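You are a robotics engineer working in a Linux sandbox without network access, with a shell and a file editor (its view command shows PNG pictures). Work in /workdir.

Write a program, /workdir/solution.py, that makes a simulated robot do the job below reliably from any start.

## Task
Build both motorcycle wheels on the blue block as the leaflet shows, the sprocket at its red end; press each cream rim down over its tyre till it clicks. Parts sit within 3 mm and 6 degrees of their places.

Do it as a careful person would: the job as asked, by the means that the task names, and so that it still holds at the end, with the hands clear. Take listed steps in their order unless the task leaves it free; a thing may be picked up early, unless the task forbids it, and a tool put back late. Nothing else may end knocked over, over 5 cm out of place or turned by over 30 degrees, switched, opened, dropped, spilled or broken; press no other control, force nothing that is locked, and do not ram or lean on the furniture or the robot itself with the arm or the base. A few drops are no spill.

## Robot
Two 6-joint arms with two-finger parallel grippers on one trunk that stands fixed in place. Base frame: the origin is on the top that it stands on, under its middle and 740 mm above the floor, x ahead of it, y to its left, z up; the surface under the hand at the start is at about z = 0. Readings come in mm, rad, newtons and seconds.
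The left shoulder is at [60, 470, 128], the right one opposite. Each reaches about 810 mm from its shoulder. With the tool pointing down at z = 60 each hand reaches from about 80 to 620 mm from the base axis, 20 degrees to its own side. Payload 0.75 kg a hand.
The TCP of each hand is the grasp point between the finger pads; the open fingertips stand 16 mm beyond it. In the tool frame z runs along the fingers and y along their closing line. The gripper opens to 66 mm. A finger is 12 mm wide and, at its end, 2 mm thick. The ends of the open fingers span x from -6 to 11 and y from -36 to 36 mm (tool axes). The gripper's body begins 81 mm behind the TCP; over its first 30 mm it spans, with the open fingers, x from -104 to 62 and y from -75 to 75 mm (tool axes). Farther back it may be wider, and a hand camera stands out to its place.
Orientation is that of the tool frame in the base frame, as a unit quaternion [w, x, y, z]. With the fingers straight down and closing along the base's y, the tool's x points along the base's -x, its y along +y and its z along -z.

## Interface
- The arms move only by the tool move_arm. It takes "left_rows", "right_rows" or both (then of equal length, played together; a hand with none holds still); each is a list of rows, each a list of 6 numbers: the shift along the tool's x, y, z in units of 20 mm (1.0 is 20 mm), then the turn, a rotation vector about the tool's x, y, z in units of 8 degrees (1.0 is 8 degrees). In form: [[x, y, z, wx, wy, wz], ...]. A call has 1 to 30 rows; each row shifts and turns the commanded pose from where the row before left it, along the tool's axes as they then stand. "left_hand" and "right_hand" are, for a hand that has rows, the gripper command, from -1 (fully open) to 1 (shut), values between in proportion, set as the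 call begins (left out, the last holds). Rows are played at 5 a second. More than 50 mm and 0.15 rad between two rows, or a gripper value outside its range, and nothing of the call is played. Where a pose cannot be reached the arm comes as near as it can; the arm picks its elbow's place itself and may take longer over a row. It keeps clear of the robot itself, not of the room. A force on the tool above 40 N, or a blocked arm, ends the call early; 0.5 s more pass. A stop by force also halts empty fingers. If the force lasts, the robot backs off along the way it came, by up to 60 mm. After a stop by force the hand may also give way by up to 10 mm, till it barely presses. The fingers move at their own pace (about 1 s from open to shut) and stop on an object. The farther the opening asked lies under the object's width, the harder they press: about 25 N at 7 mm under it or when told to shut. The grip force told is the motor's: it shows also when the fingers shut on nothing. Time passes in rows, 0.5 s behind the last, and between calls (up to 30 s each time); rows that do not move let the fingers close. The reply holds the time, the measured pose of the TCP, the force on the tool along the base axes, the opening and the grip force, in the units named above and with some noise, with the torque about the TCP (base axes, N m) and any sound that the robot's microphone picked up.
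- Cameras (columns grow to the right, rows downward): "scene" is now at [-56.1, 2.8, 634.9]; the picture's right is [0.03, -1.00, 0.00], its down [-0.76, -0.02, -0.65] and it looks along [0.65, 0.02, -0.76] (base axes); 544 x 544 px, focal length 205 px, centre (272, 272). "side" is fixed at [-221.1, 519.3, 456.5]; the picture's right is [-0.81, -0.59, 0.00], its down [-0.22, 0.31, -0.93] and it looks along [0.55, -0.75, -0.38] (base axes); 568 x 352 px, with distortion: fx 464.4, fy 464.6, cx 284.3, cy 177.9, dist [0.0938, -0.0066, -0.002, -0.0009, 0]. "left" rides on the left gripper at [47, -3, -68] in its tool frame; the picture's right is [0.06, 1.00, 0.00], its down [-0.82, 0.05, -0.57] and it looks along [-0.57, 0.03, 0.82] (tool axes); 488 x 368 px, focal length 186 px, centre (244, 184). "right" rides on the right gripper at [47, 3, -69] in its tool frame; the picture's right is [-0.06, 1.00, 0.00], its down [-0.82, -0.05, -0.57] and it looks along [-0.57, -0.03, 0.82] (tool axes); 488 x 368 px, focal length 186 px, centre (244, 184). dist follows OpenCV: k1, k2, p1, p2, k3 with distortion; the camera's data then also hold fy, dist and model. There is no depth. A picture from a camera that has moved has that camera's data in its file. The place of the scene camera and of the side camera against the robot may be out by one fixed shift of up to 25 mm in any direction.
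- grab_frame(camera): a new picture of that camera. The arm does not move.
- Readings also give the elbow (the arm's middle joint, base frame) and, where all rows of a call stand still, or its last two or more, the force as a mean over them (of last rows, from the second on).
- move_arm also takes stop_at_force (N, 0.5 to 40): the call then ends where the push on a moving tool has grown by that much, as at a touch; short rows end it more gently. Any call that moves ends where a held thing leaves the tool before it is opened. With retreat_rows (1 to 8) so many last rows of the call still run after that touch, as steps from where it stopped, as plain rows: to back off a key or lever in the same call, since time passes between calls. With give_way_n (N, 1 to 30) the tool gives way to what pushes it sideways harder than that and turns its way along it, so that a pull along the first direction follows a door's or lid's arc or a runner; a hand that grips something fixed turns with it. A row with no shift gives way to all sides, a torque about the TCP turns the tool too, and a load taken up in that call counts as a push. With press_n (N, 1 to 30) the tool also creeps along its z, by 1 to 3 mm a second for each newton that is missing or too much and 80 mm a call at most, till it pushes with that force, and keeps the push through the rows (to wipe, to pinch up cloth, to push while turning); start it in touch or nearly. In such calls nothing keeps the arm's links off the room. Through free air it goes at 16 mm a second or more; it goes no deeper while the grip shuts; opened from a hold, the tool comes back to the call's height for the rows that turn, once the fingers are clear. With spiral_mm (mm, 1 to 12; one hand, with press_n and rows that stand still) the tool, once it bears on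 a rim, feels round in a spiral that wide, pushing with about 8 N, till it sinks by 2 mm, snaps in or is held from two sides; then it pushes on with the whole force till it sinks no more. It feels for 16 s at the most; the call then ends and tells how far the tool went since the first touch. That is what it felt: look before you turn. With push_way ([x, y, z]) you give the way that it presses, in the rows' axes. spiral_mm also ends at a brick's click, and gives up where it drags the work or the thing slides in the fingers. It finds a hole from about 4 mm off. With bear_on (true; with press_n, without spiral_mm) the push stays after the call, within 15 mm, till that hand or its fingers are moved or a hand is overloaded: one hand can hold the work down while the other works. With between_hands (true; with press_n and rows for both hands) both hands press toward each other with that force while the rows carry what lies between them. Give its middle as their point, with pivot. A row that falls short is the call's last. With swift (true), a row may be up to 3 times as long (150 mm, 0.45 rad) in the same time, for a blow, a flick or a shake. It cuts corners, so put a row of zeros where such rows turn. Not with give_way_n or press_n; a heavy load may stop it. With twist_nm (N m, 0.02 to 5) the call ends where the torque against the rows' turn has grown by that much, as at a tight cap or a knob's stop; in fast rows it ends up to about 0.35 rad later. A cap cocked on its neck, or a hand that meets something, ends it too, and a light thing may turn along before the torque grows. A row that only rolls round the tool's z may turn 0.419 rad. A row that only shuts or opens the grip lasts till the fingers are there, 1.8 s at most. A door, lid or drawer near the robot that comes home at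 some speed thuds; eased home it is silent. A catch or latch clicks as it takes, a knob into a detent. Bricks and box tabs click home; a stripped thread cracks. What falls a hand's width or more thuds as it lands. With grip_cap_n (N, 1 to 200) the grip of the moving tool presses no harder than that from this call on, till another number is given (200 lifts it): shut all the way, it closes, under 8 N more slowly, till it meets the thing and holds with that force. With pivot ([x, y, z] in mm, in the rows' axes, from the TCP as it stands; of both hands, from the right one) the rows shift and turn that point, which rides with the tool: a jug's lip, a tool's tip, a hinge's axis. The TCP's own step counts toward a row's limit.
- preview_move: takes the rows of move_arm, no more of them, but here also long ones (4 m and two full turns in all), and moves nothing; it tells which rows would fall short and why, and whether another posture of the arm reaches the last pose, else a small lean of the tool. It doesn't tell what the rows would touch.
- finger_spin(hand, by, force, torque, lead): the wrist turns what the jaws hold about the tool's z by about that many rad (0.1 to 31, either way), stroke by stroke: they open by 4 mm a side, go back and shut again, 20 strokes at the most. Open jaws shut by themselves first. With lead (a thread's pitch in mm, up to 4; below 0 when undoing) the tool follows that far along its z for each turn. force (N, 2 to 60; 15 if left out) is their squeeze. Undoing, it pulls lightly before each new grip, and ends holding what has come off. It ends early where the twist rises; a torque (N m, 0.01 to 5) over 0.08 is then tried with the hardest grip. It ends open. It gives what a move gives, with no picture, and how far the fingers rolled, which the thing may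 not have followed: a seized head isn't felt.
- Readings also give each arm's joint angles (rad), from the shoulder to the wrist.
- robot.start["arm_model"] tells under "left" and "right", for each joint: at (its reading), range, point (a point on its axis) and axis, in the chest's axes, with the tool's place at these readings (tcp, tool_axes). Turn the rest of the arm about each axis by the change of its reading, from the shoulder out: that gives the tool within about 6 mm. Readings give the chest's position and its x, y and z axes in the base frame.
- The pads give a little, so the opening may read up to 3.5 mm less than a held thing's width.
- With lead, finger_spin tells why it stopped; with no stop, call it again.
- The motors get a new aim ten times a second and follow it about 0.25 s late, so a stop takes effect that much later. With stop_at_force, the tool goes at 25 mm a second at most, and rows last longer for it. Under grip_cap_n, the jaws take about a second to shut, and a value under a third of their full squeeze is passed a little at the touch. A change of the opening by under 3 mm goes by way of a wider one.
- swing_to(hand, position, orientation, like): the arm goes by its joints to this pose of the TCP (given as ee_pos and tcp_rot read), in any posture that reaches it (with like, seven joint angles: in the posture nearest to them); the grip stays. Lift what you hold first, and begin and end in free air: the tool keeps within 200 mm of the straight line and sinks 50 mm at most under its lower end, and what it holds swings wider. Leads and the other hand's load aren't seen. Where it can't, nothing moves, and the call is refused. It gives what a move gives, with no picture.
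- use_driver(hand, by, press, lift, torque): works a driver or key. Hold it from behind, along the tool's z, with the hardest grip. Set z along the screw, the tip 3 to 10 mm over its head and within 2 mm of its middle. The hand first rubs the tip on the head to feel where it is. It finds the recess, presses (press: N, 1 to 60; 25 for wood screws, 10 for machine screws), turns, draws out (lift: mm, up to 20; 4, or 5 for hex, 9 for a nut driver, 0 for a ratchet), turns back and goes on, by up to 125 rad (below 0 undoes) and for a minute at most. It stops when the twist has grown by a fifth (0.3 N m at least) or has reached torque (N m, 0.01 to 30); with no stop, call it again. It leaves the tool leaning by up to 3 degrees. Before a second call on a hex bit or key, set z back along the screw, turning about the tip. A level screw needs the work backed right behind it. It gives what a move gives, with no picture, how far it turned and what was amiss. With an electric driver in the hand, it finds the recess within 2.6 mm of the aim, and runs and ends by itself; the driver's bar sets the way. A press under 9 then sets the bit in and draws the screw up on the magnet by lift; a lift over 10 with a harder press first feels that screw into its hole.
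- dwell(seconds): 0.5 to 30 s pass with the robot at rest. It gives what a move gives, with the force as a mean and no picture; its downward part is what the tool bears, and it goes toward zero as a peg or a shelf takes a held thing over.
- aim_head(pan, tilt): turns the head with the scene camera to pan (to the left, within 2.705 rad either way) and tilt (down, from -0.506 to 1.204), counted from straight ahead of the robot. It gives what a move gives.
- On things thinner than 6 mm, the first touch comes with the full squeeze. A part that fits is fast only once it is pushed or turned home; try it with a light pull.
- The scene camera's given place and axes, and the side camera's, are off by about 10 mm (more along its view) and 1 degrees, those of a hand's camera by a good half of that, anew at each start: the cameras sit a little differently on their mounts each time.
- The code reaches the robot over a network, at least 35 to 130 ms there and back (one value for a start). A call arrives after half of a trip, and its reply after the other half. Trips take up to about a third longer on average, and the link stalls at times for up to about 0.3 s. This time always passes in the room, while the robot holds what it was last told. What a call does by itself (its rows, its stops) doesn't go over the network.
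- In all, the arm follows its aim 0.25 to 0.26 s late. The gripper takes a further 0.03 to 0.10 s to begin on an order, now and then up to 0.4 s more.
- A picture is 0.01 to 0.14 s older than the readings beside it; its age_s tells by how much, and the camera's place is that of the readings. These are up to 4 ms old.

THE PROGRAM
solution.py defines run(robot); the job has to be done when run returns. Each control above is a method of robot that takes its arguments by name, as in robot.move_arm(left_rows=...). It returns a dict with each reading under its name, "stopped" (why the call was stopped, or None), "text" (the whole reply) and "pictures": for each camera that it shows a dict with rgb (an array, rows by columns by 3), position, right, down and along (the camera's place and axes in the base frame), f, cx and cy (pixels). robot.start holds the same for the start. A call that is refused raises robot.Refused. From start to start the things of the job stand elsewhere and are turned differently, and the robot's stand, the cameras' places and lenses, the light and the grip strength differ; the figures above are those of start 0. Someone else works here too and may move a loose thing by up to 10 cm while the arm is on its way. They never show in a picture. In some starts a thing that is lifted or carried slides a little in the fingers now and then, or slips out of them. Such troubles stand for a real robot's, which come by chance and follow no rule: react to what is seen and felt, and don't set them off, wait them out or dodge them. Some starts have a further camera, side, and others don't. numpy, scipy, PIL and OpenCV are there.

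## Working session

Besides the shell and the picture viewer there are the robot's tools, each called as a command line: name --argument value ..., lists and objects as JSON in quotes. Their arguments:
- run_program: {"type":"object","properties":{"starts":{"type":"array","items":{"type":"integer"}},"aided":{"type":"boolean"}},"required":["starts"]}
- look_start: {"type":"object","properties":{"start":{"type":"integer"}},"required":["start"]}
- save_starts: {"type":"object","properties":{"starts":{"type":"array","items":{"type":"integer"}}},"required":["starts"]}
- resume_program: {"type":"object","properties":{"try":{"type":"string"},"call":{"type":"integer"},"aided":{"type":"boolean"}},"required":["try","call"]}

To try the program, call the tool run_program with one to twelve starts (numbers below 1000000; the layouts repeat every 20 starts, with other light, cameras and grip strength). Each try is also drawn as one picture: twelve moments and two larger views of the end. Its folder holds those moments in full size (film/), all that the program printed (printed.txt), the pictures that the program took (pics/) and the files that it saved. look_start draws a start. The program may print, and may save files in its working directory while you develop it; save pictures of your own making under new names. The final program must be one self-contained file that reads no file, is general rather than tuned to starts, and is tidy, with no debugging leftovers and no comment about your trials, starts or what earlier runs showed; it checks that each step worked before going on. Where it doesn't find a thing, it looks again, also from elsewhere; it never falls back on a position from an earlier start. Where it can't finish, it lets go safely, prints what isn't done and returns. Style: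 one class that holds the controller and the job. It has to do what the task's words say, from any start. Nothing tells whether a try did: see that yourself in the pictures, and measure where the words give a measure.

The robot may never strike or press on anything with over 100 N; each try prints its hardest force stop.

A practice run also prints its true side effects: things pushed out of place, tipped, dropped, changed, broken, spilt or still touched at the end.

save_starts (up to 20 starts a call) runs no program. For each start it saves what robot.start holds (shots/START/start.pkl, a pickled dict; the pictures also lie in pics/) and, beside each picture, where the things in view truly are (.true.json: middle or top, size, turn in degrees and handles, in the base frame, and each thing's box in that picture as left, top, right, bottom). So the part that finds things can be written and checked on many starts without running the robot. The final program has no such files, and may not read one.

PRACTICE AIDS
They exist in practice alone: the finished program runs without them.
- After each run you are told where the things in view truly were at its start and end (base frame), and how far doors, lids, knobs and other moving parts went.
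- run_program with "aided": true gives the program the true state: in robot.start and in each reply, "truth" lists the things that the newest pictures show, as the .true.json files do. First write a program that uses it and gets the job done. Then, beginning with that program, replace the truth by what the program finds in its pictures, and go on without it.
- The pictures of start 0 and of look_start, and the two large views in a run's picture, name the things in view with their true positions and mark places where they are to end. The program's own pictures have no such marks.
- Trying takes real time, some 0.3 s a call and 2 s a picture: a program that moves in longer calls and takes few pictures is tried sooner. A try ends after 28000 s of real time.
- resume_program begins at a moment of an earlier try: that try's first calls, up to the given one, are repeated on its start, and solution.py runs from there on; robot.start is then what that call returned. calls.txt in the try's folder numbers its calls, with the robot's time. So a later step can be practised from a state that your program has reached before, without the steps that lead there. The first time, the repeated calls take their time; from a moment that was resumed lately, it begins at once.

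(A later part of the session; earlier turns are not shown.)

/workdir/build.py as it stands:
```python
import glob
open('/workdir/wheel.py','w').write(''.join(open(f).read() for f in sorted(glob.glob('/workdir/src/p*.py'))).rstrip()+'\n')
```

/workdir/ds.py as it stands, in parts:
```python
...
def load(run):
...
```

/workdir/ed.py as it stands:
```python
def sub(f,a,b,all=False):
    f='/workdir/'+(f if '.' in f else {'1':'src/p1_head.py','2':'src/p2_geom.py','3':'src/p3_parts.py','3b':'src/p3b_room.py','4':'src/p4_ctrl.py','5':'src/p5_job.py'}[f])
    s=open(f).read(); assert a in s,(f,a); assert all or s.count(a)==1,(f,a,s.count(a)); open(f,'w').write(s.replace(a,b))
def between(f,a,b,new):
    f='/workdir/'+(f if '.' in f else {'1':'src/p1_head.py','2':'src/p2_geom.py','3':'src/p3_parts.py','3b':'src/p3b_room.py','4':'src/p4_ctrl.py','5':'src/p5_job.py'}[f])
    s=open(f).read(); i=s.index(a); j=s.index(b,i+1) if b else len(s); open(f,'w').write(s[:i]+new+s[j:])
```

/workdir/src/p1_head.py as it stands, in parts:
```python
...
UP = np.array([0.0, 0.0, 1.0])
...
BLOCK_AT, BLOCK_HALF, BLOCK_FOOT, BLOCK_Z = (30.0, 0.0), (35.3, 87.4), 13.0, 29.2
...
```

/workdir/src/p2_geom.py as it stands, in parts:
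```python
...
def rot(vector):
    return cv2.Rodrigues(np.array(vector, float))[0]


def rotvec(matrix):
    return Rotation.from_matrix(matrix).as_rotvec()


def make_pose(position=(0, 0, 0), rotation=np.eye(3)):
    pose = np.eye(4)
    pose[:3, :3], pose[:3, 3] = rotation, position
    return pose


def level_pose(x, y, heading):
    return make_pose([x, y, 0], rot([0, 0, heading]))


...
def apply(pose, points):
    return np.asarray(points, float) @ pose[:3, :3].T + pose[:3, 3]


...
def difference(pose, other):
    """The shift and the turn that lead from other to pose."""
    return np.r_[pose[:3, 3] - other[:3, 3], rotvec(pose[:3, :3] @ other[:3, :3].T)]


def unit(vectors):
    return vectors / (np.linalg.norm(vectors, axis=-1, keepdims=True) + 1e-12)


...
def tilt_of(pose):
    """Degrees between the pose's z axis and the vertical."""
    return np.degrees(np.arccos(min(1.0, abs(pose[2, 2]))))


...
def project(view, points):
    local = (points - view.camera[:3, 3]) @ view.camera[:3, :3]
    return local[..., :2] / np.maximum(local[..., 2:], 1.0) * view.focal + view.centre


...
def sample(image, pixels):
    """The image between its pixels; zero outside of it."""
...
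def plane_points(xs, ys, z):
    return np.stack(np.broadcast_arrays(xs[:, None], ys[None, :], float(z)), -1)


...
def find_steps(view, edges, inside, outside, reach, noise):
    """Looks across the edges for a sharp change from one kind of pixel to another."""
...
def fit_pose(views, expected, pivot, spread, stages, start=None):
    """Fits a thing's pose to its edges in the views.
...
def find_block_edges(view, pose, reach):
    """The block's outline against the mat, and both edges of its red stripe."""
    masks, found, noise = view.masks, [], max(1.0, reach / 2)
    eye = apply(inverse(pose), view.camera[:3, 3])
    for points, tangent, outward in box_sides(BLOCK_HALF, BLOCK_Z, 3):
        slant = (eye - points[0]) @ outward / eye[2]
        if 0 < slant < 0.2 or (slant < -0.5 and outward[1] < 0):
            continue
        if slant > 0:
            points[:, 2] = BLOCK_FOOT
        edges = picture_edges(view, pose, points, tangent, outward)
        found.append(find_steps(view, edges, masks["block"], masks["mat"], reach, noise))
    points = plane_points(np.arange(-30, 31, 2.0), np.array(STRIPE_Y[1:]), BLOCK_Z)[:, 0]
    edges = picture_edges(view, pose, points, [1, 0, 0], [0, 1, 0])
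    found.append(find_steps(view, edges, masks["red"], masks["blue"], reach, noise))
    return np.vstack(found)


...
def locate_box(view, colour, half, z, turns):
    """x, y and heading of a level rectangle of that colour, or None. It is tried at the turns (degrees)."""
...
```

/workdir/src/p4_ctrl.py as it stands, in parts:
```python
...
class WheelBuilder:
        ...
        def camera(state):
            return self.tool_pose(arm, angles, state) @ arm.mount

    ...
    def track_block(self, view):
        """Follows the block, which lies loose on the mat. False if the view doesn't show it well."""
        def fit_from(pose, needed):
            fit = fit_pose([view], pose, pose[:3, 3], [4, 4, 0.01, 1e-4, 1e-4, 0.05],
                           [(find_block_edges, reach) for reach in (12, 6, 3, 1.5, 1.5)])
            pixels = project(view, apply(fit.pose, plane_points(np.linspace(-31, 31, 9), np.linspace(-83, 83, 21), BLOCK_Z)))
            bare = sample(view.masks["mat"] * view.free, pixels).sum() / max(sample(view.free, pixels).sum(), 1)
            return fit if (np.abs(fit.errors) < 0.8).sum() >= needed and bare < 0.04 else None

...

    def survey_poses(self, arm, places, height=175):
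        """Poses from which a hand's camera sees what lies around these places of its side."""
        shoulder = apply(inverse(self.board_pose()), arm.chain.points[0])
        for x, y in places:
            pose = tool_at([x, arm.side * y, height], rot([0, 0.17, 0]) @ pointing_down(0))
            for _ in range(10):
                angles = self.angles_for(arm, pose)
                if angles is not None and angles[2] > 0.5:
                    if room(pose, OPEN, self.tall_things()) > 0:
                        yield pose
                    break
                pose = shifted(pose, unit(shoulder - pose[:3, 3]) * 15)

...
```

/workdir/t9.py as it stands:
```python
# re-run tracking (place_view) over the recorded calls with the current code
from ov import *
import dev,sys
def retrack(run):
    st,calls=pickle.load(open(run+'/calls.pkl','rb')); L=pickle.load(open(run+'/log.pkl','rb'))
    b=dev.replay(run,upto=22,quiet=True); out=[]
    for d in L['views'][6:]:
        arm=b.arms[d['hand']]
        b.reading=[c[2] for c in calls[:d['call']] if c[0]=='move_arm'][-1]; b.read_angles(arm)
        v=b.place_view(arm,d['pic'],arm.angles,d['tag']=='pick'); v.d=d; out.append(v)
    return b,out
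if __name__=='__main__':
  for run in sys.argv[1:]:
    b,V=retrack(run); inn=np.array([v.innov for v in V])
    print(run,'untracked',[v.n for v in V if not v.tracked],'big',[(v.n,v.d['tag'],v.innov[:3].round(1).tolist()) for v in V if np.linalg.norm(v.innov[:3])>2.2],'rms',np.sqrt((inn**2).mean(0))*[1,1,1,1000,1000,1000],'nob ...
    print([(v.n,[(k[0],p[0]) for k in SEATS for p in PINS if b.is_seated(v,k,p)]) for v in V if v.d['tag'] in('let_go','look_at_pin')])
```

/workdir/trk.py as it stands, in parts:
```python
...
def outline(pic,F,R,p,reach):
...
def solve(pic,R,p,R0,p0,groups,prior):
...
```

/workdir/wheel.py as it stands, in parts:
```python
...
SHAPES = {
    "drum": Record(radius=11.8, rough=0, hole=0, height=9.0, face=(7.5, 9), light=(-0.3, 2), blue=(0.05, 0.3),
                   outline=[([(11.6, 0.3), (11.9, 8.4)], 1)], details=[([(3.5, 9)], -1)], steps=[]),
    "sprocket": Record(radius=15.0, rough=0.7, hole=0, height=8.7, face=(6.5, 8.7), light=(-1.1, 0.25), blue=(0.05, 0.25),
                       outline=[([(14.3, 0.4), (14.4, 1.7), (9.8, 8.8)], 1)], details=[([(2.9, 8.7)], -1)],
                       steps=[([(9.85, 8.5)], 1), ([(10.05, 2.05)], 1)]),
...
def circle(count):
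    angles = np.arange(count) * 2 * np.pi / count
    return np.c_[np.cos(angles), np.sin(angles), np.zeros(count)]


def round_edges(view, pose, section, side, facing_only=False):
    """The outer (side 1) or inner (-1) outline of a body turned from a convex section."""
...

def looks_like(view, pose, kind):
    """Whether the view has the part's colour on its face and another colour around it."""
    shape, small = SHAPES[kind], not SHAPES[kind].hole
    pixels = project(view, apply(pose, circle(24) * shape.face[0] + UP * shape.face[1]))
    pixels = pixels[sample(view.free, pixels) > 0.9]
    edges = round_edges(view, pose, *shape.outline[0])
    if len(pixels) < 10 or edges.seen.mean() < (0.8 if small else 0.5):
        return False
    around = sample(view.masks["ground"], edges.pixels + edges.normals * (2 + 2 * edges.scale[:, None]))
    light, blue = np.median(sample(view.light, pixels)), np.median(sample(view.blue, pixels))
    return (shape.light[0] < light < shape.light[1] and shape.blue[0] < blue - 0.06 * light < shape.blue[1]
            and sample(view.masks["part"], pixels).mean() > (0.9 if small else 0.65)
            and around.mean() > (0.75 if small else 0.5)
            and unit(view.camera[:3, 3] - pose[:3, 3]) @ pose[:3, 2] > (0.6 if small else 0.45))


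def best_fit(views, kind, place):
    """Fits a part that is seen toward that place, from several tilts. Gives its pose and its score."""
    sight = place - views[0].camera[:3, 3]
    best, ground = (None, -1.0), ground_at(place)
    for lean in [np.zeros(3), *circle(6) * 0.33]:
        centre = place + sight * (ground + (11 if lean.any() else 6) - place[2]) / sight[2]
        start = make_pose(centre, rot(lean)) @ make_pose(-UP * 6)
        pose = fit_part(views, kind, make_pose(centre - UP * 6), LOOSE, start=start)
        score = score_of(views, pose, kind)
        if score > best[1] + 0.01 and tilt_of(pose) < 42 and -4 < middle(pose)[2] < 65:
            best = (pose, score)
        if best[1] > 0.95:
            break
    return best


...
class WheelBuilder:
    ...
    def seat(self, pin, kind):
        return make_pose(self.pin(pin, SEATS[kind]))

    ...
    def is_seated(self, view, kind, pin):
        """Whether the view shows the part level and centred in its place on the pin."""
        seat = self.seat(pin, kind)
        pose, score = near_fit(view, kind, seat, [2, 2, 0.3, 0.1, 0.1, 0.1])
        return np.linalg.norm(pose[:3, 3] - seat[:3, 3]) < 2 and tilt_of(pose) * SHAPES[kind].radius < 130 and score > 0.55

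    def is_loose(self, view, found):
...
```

```bash
cd /workdir; python3 - <<'E'
from ed import *
sub('2','''    found.append(find_steps(view, edges, masks["red"], masks["blue"], reach, noise))
''','''    if (edges.scale > 0.7).any():
        found.append(find_steps(view, edges, masks["red"], masks["blue"], reach, noise))
''')
between('4','        def fit_from(pose, needed):','    def survey_poses','''        def fit_from(pose):
            fit = fit_pose([view], pose, pose[:3, 3], [4, 4, 0.01, 1e-4, 1e-4, 0.05],
                           [(find_block_edges, reach) for reach in (12, 6, 3, 1.5, 1.5)])
            pixels = project(view, apply(fit.pose, plane_points(np.linspace(-31, 31, 9), np.linspace(-83, 83, 21), BLOCK_Z)))
            bare = sample(view.masks["mat"] * view.free, pixels).sum() / max(sample(view.free, pixels).sum(), 1)
            return fit, (np.abs(fit.errors) < 0.8).sum() * (bare < 0.04)

        free, (fit, matched) = [0, 1, 5], fit_from(self.block)
        if matched < 28:
            heading = np.degrees(rotvec(self.block[:3, :3])[2])
            place = locate_box(view, "block", BLOCK_HALF, BLOCK_Z - 4, heading + np.arange(-60, 61, 5))
            if place is not None:
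                fit, matched = fit_from(level_pose(*place))
        change = difference(fit.pose, self.block)[free]
        noise = 4 * np.linalg.inv(fit.information[np.ix_(free, free)] + np.diag([0.01, 0.01, 10])) + np.diag([0.4, 0.4, 0.004]) ** 2
        moved = change @ np.linalg.solve(self.block_doubt + noise, change) > 14
        if matched < (60 if moved else 28):
            return False
        if moved:
            self.block_doubt = self.block_doubt + 9 * np.outer(change, change) + np.diag([1, 1, 0.01]) ** 2
        gain = self.block_doubt @ np.linalg.inv(self.block_doubt + noise)
        x, y, turn = gain @ change
        self.block = make_pose(self.block[:3, 3] + [x, y, 0], rot([0, 0, turn]) @ self.block[:3, :3])
        self.block_doubt = self.block_doubt - gain @ self.block_doubt
        return max(noise[0, 0], noise[1, 1]) < 9

''')
between('3','def looks_like(','def best_fit(','''def has_colour(view, pose, kind):
    """Whether the view has the part's colour on its face."""
    shape = SHAPES[kind]
    pixels = project(view, apply(pose, circle(24) * shape.face[0] + UP * shape.face[1]))
    pixels = pixels[sample(view.free, pixels) > 0.9]
    if len(pixels) < 10:
        return False
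    light, blue = np.median(sample(view.light, pixels)), np.median(sample(view.blue, pixels))
    return (shape.light[0] < light < shape.light[1] and shape.blue[0] < blue - 0.06 * light < shape.blue[1]
            and sample(view.masks["part"], pixels).mean() > (0.65 if shape.hole else 0.9))


def stands_out(view, pose, kind):
    """Whether the view shows the part from above, with another colour around it."""
    edges, large = round_edges(view, pose, *SHAPES[kind].outline[0]), SHAPES[kind].hole
    around = sample(view.masks["ground"], edges.pixels + edges.normals * (2 + 2 * edges.scale[:, None]))
    return (edges.seen.mean() >= (0.5 if large else 0.8) and around.mean() > (0.5 if large else 0.75)
            and unit(view.camera[:3, 3] - pose[:3, 3]) @ pose[:3, 2] > (0.45 if large else 0.6))


''')
sub('3','looks_like(view, pose, kind):','has_colour(view, pose, kind) and stands_out(view, pose, kind):')
sub('3','light=(-0.3, 2), blue=(0.05, 0.3)','light=(-0.5, 2), blue=(0.05, 0.3)')
sub('3','light=(-1.1, 0.25)','light=(-1.4, 0.25)')
sub('5','''        return np.linalg.norm(pose[:3, 3] - seat[:3, 3]) < 2 and tilt_of(pose) * SHAPES[kind].radius < 130 and score > 0.55
''','''        return (np.linalg.norm(pose[:3, 3] - seat[:3, 3]) < 2 and tilt_of(pose) * SHAPES[kind].radius < 130
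                and score > 0.6 and has_colour(view, pose, kind))
''')
sub('t9.py','v.d=d; out.append(v)','v.d=d; v.block=b.block; out.append(v)')
between('t9.py',"    print([(v.n,[(k[0]",None,"    print('block',np.abs(np.array([v.block[:2,3] for v in V])-[30,0]).max(0))\n")
E
python3 build.py; python3 t9.py runs/019_start{1,2,3,4}; cat > t12.py <<'E'
import pickle,sys,numpy as np
for run in sys.argv[1:]:
    st,calls=pickle.load(open(run+'/calls.pkl','rb'))
    for n in ('move_arm','grab_frame'): print(n,len([1 for c in calls if c[0]==n]),sum(c[2]['real'] for c in calls if c[0]==n))
E
python3 t12.py runs/019_start1; ls -la --time-style=full-iso runs/019_start*/trace.txt runs/019_start*/calls.pkl
```

```text
runs/019_start1 untracked [] big [(40, 'approach', [-1.9, -1.0, -0.7])] rms [0.47 0.47 0.38 2.05 1.3  1.2 ] noblock [51, 58, 64, 65]
block [0.24 0.1 ]
runs/019_start2 untracked [] big [(31, 'check_load', [-3.0, -1.1, 0.1]), (45, 'check_load', [-2.3, 1.5, 0.1])] rms [0.59 0.53 0.44 2.48 1.96 1.74] noblock [10, 46, 60]
block [0.31 0.06]
runs/019_start3 untracked [] big [(41, 'approach', [0.7, -1.8, -1.1])] rms [0.47 0.5  0.44 2.35 1.64 1.99] noblock [25]
block [0.3  0.31]
runs/019_start4 untracked [] big [] rms [0.45 0.39 0.29 1.44 1.09 1.44] noblock [10, 31, 68, 82]
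block [0.29 0.05]
move_arm 376 656.7237931969721
grab_frame 75 61.97588756700134
-rw-r--r-- 1 agent agent 44203888 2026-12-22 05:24:03.640338006 +0000 runs/019_start1/calls.pkl
-rw-r--r-- 1 agent agent    12353 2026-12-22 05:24:03.610822425 +0000 runs/019_start1/trace.txt
-rw-r--r-- 1 agent agent 57698124 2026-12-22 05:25:40.236341537 +0000 runs/019_start2/calls.pkl
-rw-r--r-- 1 agent agent    12689 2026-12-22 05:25:40.198075857 +0000 runs/019_start2/trace.txt
-rw-r--r-- 1 agent agent 41209738 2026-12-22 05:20:07.440329373 +0000 runs/019_start3/calls.pkl
-rw-r--r-- 1 agent agent     8898 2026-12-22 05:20:07.347571727 +0000 runs/019_start3/trace.txt
-rw-r--r-- 1 agent agent 74544364 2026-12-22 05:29:08.304349141 +0000 runs/019_start4/calls.pkl
-rw-r--r-- 1 agent agent    15784 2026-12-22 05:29:08.230436408 +0000 runs/019_start4/trace.txt
```

run_program --starts '[5,6,7,8,9,10,11,12]'

```text
start 5: the program ran to its end; ended at 527 s after 389 calls; force stops 0; side effects: none; picture: runs/020_start5/film.png
truly, at the start (base frame, mm): brake drum middle [153.0, -12.0, 23.0], turned -90.0 degrees; chain sprocket middle [153.0, -80.0, 23.0], turned -90.0 degrees; grey wheel core middle [286.0, 186.0, 12.0], turned 166.0 degrees; treaded tyre middle [40.0, -189.0, 6.0], turned -165.0 degrees; grey wheel core middle [259.0, 101.0, 16.0], turned 132.0 degrees; treaded tyre middle [195.0, -314.0, 6.0], turned -116.0 degrees; cream wheel rim middle [132.0, 138.0, 17.0], turned -78.0 degrees; cream wheel rim middle [297.0, -261.0, 20.0], turned -27.0 degrees; wheel block middle [255.0, -50.0, 34.0], turned -90.0 degrees; wheel leaflet middle [484.0, -20.0, 133.0], turned -90.0 degrees; wheel project board middle [225.0, -50.0, 12.0], turned -90.0 degrees
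truly, at the end (base frame, mm): brake drum middle [255.0, -6.0, 34.0], turned -90.0 degrees; chain sprocket middle [255.0, -94.0, 34.0], turned -92.0 degrees; grey wheel core middle [255.0, -94.0, 43.0], turned 165.0 degrees; treaded tyre middle [255.0, -5.0, 46.0], turned -163.0 degrees; grey wheel core middle [255.0, -6.0, 43.0], turned 139.0 degrees; treaded tyre middle [256.0, -94.0, 46.0], turned -116.0 degrees; cream wheel rim middle [255.0, -6.0, 55.0], turned 1.0 degrees; cream wheel rim middle [255.0, -94.0, 55.0], turned -30.0 degrees; red tape gun middle [269.0, -606.0, 29.0], turned 10.0 degrees; wheel block middle [255.0, -50.0, 34.0], turned -90.0 degrees; wheel project board middle [225.0, -50.0, 12.0], turned -90.0 degrees; address label middle [260.0, -790.0, 75.0], turned -90.0 degrees; label feeder middle [286.0, -790.0, 38.0], turned -90.0 degrees
Both wheels are built and have clicked.

start 6: the program ran to its end; ended at 600 s after 422 calls; force stops 0; side effects: none; picture: runs/020_start6/film.png
truly, at the start (base frame, mm): brake drum middle [203.0, 88.0, 23.0], turned -90.0 degrees; chain sprocket middle [203.0, 20.0, 23.0], turned -90.0 degrees; grey wheel core middle [322.0, 302.0, 5.0], turned -170.0 degrees; treaded tyre middle [308.0, -206.0, 6.0], turned -162.0 degrees; grey wheel core middle [187.0, 237.0, 16.0], turned -46.0 degrees; treaded tyre middle [198.0, -109.0, 17.0], turned -101.0 degrees; cream wheel rim middle [269.0, 253.0, 17.0], turned 106.0 degrees; cream wheel rim middle [167.0, 146.0, 19.0], turned 163.0 degrees; red tape gun middle [319.0, -506.0, 29.0], turned 10.0 degrees; address label middle [310.0, -690.0, 75.0], turned -90.0 degrees; label feeder middle [336.0, -690.0, 38.0], turned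 -90.0 degrees; brown carton left top flap middle [165.0, -695.0, 9.0], turned to 0.0 degrees (shut 90.0, open 0.0); brown carton front top flap middle [169.0, -730.0, 2.0], turned to 0.0 degrees (shut 90.0, open 0.0); wheel block middle [305.0, 50.0, 34.0], turned -90.0 degrees; wheel project board middle [275.0, 50.0, 12.0], turned -90.0 degrees; wheel leaflet middle [556.0, 122.0, 133.0], turned -87.0 degrees
truly, at the end (base frame, mm): brake drum middle [305.0, 94.0, 34.0], turned -90.0 degrees; chain sprocket middle [305.0, 6.0, 34.0], turned -90.0 degrees; grey wheel core middle [305.0, 94.0, 43.0], turned -161.0 degrees; treaded tyre middle [305.0, 6.0, 46.0], turned -162.0 degrees; grey wheel core middle [305.0, 6.0, 43.0], turned -138.0 degrees; treaded tyre middle [305.0, 94.0, 46.0], turned -41.0 degrees; cream wheel rim middle [305.0, 6.0, 55.0], turned 106.0 degrees; cream wheel rim middle [305.0, 94.0, 55.0], turned 162.0 degrees; red tape gun middle [319.0, -506.0, 29.0], turned 10.0 degrees; address label middle [310.0, -690.0, 75.0], turned -90.0 degrees; label feeder middle [336.0, -690.0, 38.0], turned -90.0 degrees; brown carton left top flap middle [165.0, -695.0, 9.0], turned to 0.0 degrees (shut 90.0, open 0.0); brown carton front top flap middle [169.0, -730.0, 2.0], turned to 0.0 degrees (shut 90.0, open 0.0); wheel block middle [305.0, 50.0, 34.0], turned -90.0 degrees; wheel project board middle [275.0, 50.0, 12.0], turned -90.0 degrees; wheel leaflet middle [556.0, 122.0, 133.0], turned -87.0 degrees
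truly, parts that move: brown carton left top flap turns from 90 (shut) to 0 (open) degrees: 0 at the start, 0 to 0 on the way, 0 at the end; brown carton front top flap turns from 90 (shut) to 0 (open) degrees: 0 at the start, 0 to 0 on the way, 0 at the end; brown carton left wall turns from 90 (shut) to 0 (open) degrees: 2 at the start, 2 to 2 on the way, 2 at the end
Both wheels are built and have clicked.

start 7: the program ran to its end; ended at 558 s after 399 calls; force stops 0; side effects: none; picture: runs/020_start7/film.png
truly, at the start (base frame, mm): brake drum middle [153.0, -12.0, 23.0], turned -90.0 degrees; chain sprocket middle [153.0, -80.0, 23.0], turned -90.0 degrees; grey wheel core middle [323.0, 169.0, 16.0], turned -43.0 degrees; treaded tyre middle [310.0, -313.0, 6.0], turned -167.0 degrees; grey wheel core middle [267.0, 88.0, 16.0], turned -50.0 degrees; treaded tyre middle [136.0, -235.0, 17.0], turned 87.0 degrees; cream wheel rim middle [140.0, 163.0, 17.0], turned -151.0 degrees; cream wheel rim middle [40.0, -152.0, 6.0], turned -21.0 degrees; wheel block middle [255.0, -50.0, 34.0], turned -90.0 degrees; wheel project board middle [225.0, -50.0, 12.0], turned -90.0 degrees; wheel leaflet middle [486.0, -119.0, 133.0], turned -93.0 degrees
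truly, at the end (base frame, mm): brake drum middle [255.0, -6.0, 34.0], turned -90.0 degrees; chain sprocket middle [255.0, -94.0, 34.0], turned -90.0 degrees; grey wheel core middle [255.0, -94.0, 43.0], turned 17.0 degrees; treaded tyre middle [255.0, -94.0, 46.0], turned -167.0 degrees; grey wheel core middle [255.0, -6.0, 43.0], turned -50.0 degrees; treaded tyre middle [255.0, -6.0, 46.0], turned 68.0 degrees; cream wheel rim middle [255.0, -6.0, 55.0], turned -71.0 degrees; cream wheel rim middle [255.0, -94.0, 55.0], turned -21.0 degrees; red tape gun middle [269.0, -606.0, 29.0], turned 10.0 degrees; wheel leaflet middle [486.0, -119.0, 133.0], turned -93.0 degrees; wheel block middle [255.0, -50.0, 34.0], turned -90.0 degrees; address label middle [260.0, -790.0, 75.0], turned -90.0 degrees; wheel project board middle [225.0, -50.0, 12.0], turned -90.0 degrees; label feeder middle [286.0, -790.0, 38.0], turned -90.0 degrees
Both wheels are built and have clicked.

start 8: the program ran to its end; ended at 510 s after 348 calls; force stops 0; side effects: none; picture: runs/020_start8/film.png
truly, at the start (base frame, mm): brake drum middle [253.0, -12.0, 23.0], turned -90.0 degrees; chain sprocket middle [253.0, -80.0, 23.0], turned -90.0 degrees; grey wheel core middle [436.0, 34.0, 16.0], turned 90.0 degrees; treaded tyre middle [241.0, -176.0, 21.0], turned 64.0 degrees; grey wheel core middle [275.0, 161.0, 16.0], turned 160.0 degrees; treaded tyre middle [351.0, -297.0, 11.0], turned 165.0 degrees; cream wheel rim middle [162.0, -205.0, 6.0], turned 90.0 degrees; cream wheel rim middle [275.0, 86.0, 17.0], turned -5.0 degrees; wheel block middle [355.0, -50.0, 34.0], turned -90.0 degrees; wheel project board middle [325.0, -50.0, 12.0], turned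 -90.0 degrees; wheel leaflet middle [589.0, -18.0, 133.0], turned -93.0 degrees
truly, at the end (base frame, mm): brake drum middle [356.0, -6.0, 34.0], turned -90.0 degrees; chain sprocket middle [356.0, -93.0, 34.0], turned -90.0 degrees; grey wheel core middle [355.0, -94.0, 43.0], turned 92.0 degrees; treaded tyre middle [355.0, -94.0, 46.0], turned 64.0 degrees; grey wheel core middle [355.0, -5.0, 43.0], turned 159.0 degrees; treaded tyre middle [355.0, -6.0, 46.0], turned 164.0 degrees; cream wheel rim middle [355.0, -94.0, 55.0], turned 90.0 degrees; cream wheel rim middle [355.0, -5.0, 55.0], turned -5.0 degrees; red tape gun middle [369.0, -606.0, 29.0], turned 10.0 degrees; wheel block middle [355.0, -50.0, 34.0], turned -90.0 degrees; wheel project board middle [325.0, -50.0, 12.0], turned -90.0 degrees; address label middle [360.0, -790.0, 75.0], turned -90.0 degrees; brown carton left top flap middle [215.0, -795.0, 9.0], turned to 0.0 degrees (shut 90.0, open 0.0)
truly, parts that move: brown carton left top flap turns from 90 (shut) to 0 (open) degrees: 0 at the start, 0 to 0 on the way, 0 at the end
Both wheels are built and have clicked.

start 9: the program ran to its end; ended at 63 s after 33 calls; force stops 0; side effects: none; picture: runs/020_start9/film.png
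truly, at the start (base frame, mm): brake drum middle [253.0, -12.0, 23.0], turned -90.0 degrees; chain sprocket middle [253.0, -80.0, 23.0], turned -90.0 degrees; grey wheel core middle [282.0, 111.0, 20.0], turned 33.0 degrees; treaded tyre middle [423.0, -266.0, 19.0], turned 83.0 degrees; grey wheel core middle [421.0, 198.0, 5.0], turned 1.0 degrees; treaded tyre middle [273.0, -232.0, 22.0], turned 178.0 degrees; cream wheel rim middle [188.0, -186.0, 15.0], turned -134.0 degrees; cream wheel rim middle [198.0, -34.0, 17.0], turned -90.0 degrees; wheel block middle [355.0, -50.0, 34.0], turned -90.0 degrees; wheel project board middle [325.0, -50.0, 12.0], turned -90.0 degrees; wheel leaflet middle [590.0, -41.0, 133.0], turned -96.0 degrees
truly, at the end (base frame, mm): brake drum middle [253.0, -12.0, 23.0], turned -90.0 degrees; chain sprocket middle [253.0, -80.0, 23.0], turned -90.0 degrees; grey wheel core middle [282.0, 111.0, 20.0], turned 33.0 degrees; treaded tyre middle [423.0, -266.0, 19.0], turned 83.0 degrees; grey wheel core middle [421.0, 198.0, 5.0], turned 1.0 degrees; treaded tyre middle [273.0, -232.0, 22.0], turned 178.0 degrees; cream wheel rim middle [188.0, -186.0, 15.0], turned -134.0 degrees; cream wheel rim middle [198.0, -34.0, 17.0], turned -90.0 degrees; red tape gun middle [369.0, -606.0, 29.0], turned 10.0 degrees; wheel block middle [355.0, -50.0, 34.0], turned -90.0 degrees; wheel project board middle [325.0, -50.0, 12.0], turned -90.0 degrees; address label middle [360.0, -790.0, 75.0], turned -90.0 degrees
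The board was not found.
Not done: the drum is not on the front pin; the sprocket is not on the rear pin; the core is not on the front pin; the core is not on the rear pin; the tyre is not on the front pin; the tyre is not on the rear pin; the rim is not on the front pin; the rim is not on the rear pin; the front rim has not clicked; the rear rim has not clicked.

start 10: the program ran to its end; ended at 845 s after 571 calls; force stops 0; side effects: none; picture: runs/020_start10/film.png
truly, at the start (base frame, mm): brake drum middle [253.0, 88.0, 23.0], turned -90.0 degrees; chain sprocket middle [253.0, 20.0, 23.0], turned -90.0 degrees; grey wheel core middle [201.0, 139.0, 16.0], turned -77.0 degrees; treaded tyre middle [431.0, -148.0, 21.0], turned 76.0 degrees; grey wheel core middle [225.0, 241.0, 16.0], turned 7.0 degrees; treaded tyre middle [309.0, -196.0, 12.0], turned 166.0 degrees; cream wheel rim middle [376.0, 306.0, 6.0], turned 135.0 degrees; cream wheel rim middle [199.0, -115.0, 17.0], turned 57.0 degrees; red tape gun middle [369.0, -506.0, 29.0], turned 10.0 degrees; address label middle [360.0, -690.0, 75.0], turned -90.0 degrees; label feeder middle [386.0, -690.0, 38.0], turned -90.0 degrees; brown carton left top flap middle [215.0, -695.0, 9.0], turned to 0.0 degrees (shut 90.0, open 0.0); brown carton front top flap middle [219.0, -730.0, 2.0], turned to 0.0 degrees (shut 90.0, open 0.0); brown carton left wall middle [125.0, -695.0, 9.0], turned to 2.0 degrees (shut 90.0, open 0.0); wheel block middle [355.0, 50.0, 34.0], turned -90.0 degrees
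truly, at the end (base frame, mm): brake drum middle [356.0, 93.0, 34.0], turned -90.0 degrees; chain sprocket middle [355.0, 5.0, 34.0], turned -91.0 degrees; grey wheel core middle [356.0, 94.0, 43.0], turned -80.0 degrees; treaded tyre middle [355.0, 5.0, 46.0], turned -31.0 degrees; grey wheel core middle [355.0, 5.0, 43.0], turned 1.0 degrees; treaded tyre middle [356.0, 94.0, 46.0], turned -136.0 degrees; cream wheel rim middle [356.0, 94.0, 55.0], turned 169.0 degrees; cream wheel rim middle [380.0, 46.0, 45.0], turned -51.0 degrees; red tape gun middle [369.0, -506.0, 29.0], turned 10.0 degrees; address label middle [360.0, -690.0, 75.0], turned -90.0 degrees; brown carton left top flap middle [215.0, -695.0, 9.0], turned to 0.0 degrees (shut 90.0, open 0.0); label feeder middle [386.0, -690.0, 38.0], turned -90.0 degrees; brown carton left wall middle [125.0, -695.0, 9.0], turned to 2.0 degrees (shut 90.0, open 0.0); brown carton front top flap middle [219.0, -730.0, 2.0], turned to 0.0 degrees (shut 90.0, open 0.0); brown carton middle [125.0, -730.0, 2.0], turned -90.0 degrees; wheel block middle [356.0, 49.0, 34.0], turned -90.0 degrees
truly, parts that move: brown carton left top flap turns from 90 (shut) to 0 (open) degrees: 0 at the start, 0 to 0 on the way, 0 at the end; brown carton front top flap turns from 90 (shut) to 0 (open) degrees: 0 at the start, 0 to 0 on the way, 0 at the end; brown carton left wall turns from 90 (shut) to 0 (open) degrees: 2 at the start, 2 to 2 on the way, 2 at the end
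Not done: the rim is not on the rear pin; the rear rim has not clicked.

start 11: the program ran to its end; ended at 1243 s after 581 calls; force stops 0; side effects: none; picture: runs/020_start11/film.png
truly, at the start (base frame, mm): brake drum middle [253.0, -12.0, 23.0], turned -90.0 degrees; chain sprocket middle [253.0, -80.0, 23.0], turned -90.0 degrees; grey wheel core middle [166.0, -154.0, 5.0], turned -123.0 degrees; treaded tyre middle [430.0, -197.0, 22.0], turned 14.0 degrees; grey wheel core middle [247.0, 193.0, 11.0], turned 35.0 degrees; treaded tyre middle [203.0, -254.0, 16.0], turned -111.0 degrees; cream wheel rim middle [323.0, 158.0, 17.0], turned -67.0 degrees; cream wheel rim middle [331.0, -299.0, 6.0], turned -45.0 degrees; wheel block middle [355.0, -50.0, 34.0], turned -90.0 degrees; wheel project board middle [325.0, -50.0, 12.0], turned -90.0 degrees; wheel leaflet middle [601.0, -33.0, 133.0], turned -88.0 degrees
truly, at the end (base frame, mm): brake drum middle [355.0, -6.0, 34.0], turned -90.0 degrees; chain sprocket middle [355.0, -94.0, 33.0], turned -90.0 degrees; grey wheel core middle [355.0, -94.0, 43.0], turned 180.0 degrees; treaded tyre middle [364.0, -45.0, 56.0], turned -58.0 degrees; grey wheel core middle [355.0, -6.0, 44.0], turned 44.0 degrees; treaded tyre middle [355.0, -94.0, 46.0], turned -106.0 degrees; cream wheel rim middle [323.0, 158.0, 17.0], turned -67.0 degrees; cream wheel rim middle [331.0, -299.0, 6.0], turned -45.0 degrees; red tape gun middle [369.0, -606.0, 29.0], turned 10.0 degrees; wheel block middle [355.0, -50.0, 34.0], turned -90.0 degrees; wheel project board middle [325.0, -50.0, 12.0], turned -90.0 degrees; address label middle [360.0, -790.0, 75.0], turned -90.0 degrees
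truly, parts that move: brown carton left top flap turns from 90 (shut) to 0 (open) degrees: 0 at the start, 0 to 0 on the way, 0 at the end; brown carton left wall turns from 90 (shut) to 0 (open) degrees: 2 at the start, 2 to 2 on the way, 2 at the end; brown carton front top flap turns from 90 (shut) to 0 (open) degrees: 0 at the start, 0 to 0 on the way, 0 at the end
Not done: the tyre is not on the front pin; the rim is not on the front pin; the rim is not on the rear pin; the front rim has not clicked; the rear rim has not clicked.

start 12: the program ran to its end; ended at 663 s after 458 calls; force stops 0; side effects: none; picture: runs/020_start12/film.png
truly, at the start (base frame, mm): brake drum middle [253.0, -12.0, 23.0], turned -90.0 degrees; chain sprocket middle [253.0, -80.0, 23.0], turned -90.0 degrees; grey wheel core middle [324.0, 194.0, 5.0], turned -34.0 degrees; treaded tyre middle [413.0, -225.0, 24.0], turned -36.0 degrees; grey wheel core middle [205.0, 144.0, 16.0], turned -102.0 degrees; treaded tyre middle [161.0, -159.0, 6.0], turned -145.0 degrees; cream wheel rim middle [267.0, 73.0, 17.0], turned -108.0 degrees; cream wheel rim middle [228.0, -276.0, 15.0], turned 63.0 degrees; wheel block middle [355.0, -50.0, 34.0], turned -90.0 degrees; wheel project board middle [325.0, -50.0, 12.0], turned -90.0 degrees; wheel leaflet middle [597.0, -78.0, 133.0], turned -95.0 degrees
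truly, at the end (base frame, mm): brake drum middle [356.0, -6.0, 34.0], turned -100.0 degrees; chain sprocket middle [355.0, -94.0, 34.0], turned -91.0 degrees; grey wheel core middle [355.0, -94.0, 43.0], turned -34.0 degrees; treaded tyre middle [355.0, -94.0, 46.0], turned -101.0 degrees; grey wheel core middle [355.0, -6.0, 43.0], turned -101.0 degrees; treaded tyre middle [355.0, -6.0, 46.0], turned -145.0 degrees; cream wheel rim middle [355.0, -94.0, 55.0], turned -107.0 degrees; cream wheel rim middle [355.0, -6.0, 55.0], turned 62.0 degrees; red tape gun middle [369.0, -606.0, 29.0], turned 10.0 degrees; wheel block middle [355.0, -50.0, 34.0], turned -90.0 degrees; wheel project board middle [325.0, -50.0, 12.0], turned -90.0 degrees; address label middle [360.0, -790.0, 75.0], turned -90.0 degrees
Both wheels are built and have clicked.
```

```bash
cd /workdir; awk 'NR%6==2' mem.log
```

```text
(no output)
```

```bash
cd /workdir && ls && wc -l src/*.py
```

```text
__pycache__
a1.py
a10.py
a11.py
a12.py
a13.py
a2.py
a3.py
a4.py
a5.py
a6.py
a7.py
a8.py
a9.py
ana1.pkl
ana1.py
ana2.py
ana3.py
build.py
collect1.py
dev.py
ds.py
ed.py
fing.py
fing2.py
fits.pkl
geo.py
geo2.pkl
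geo2.py
lib.py
mem.log
mont.py
ov.py
pics
plot.py
runs
shots
show.py
solution.py
src
src_v1
start0
t1.py
t10.py
t11.py
t12.py
t2.py
t3.py
t4.py
t5.py
t6.py
t7.py
t8.py
t9.py
tr.sh
trk.py
v
vis0.py
wheel.py
   49 src/p1_head.py
  352 src/p2_geom.py
  205 src/p3_parts.py
   43 src/p3b_room.py
  368 src/p4_ctrl.py
  446 src/p5_job.py
 1463 total
```

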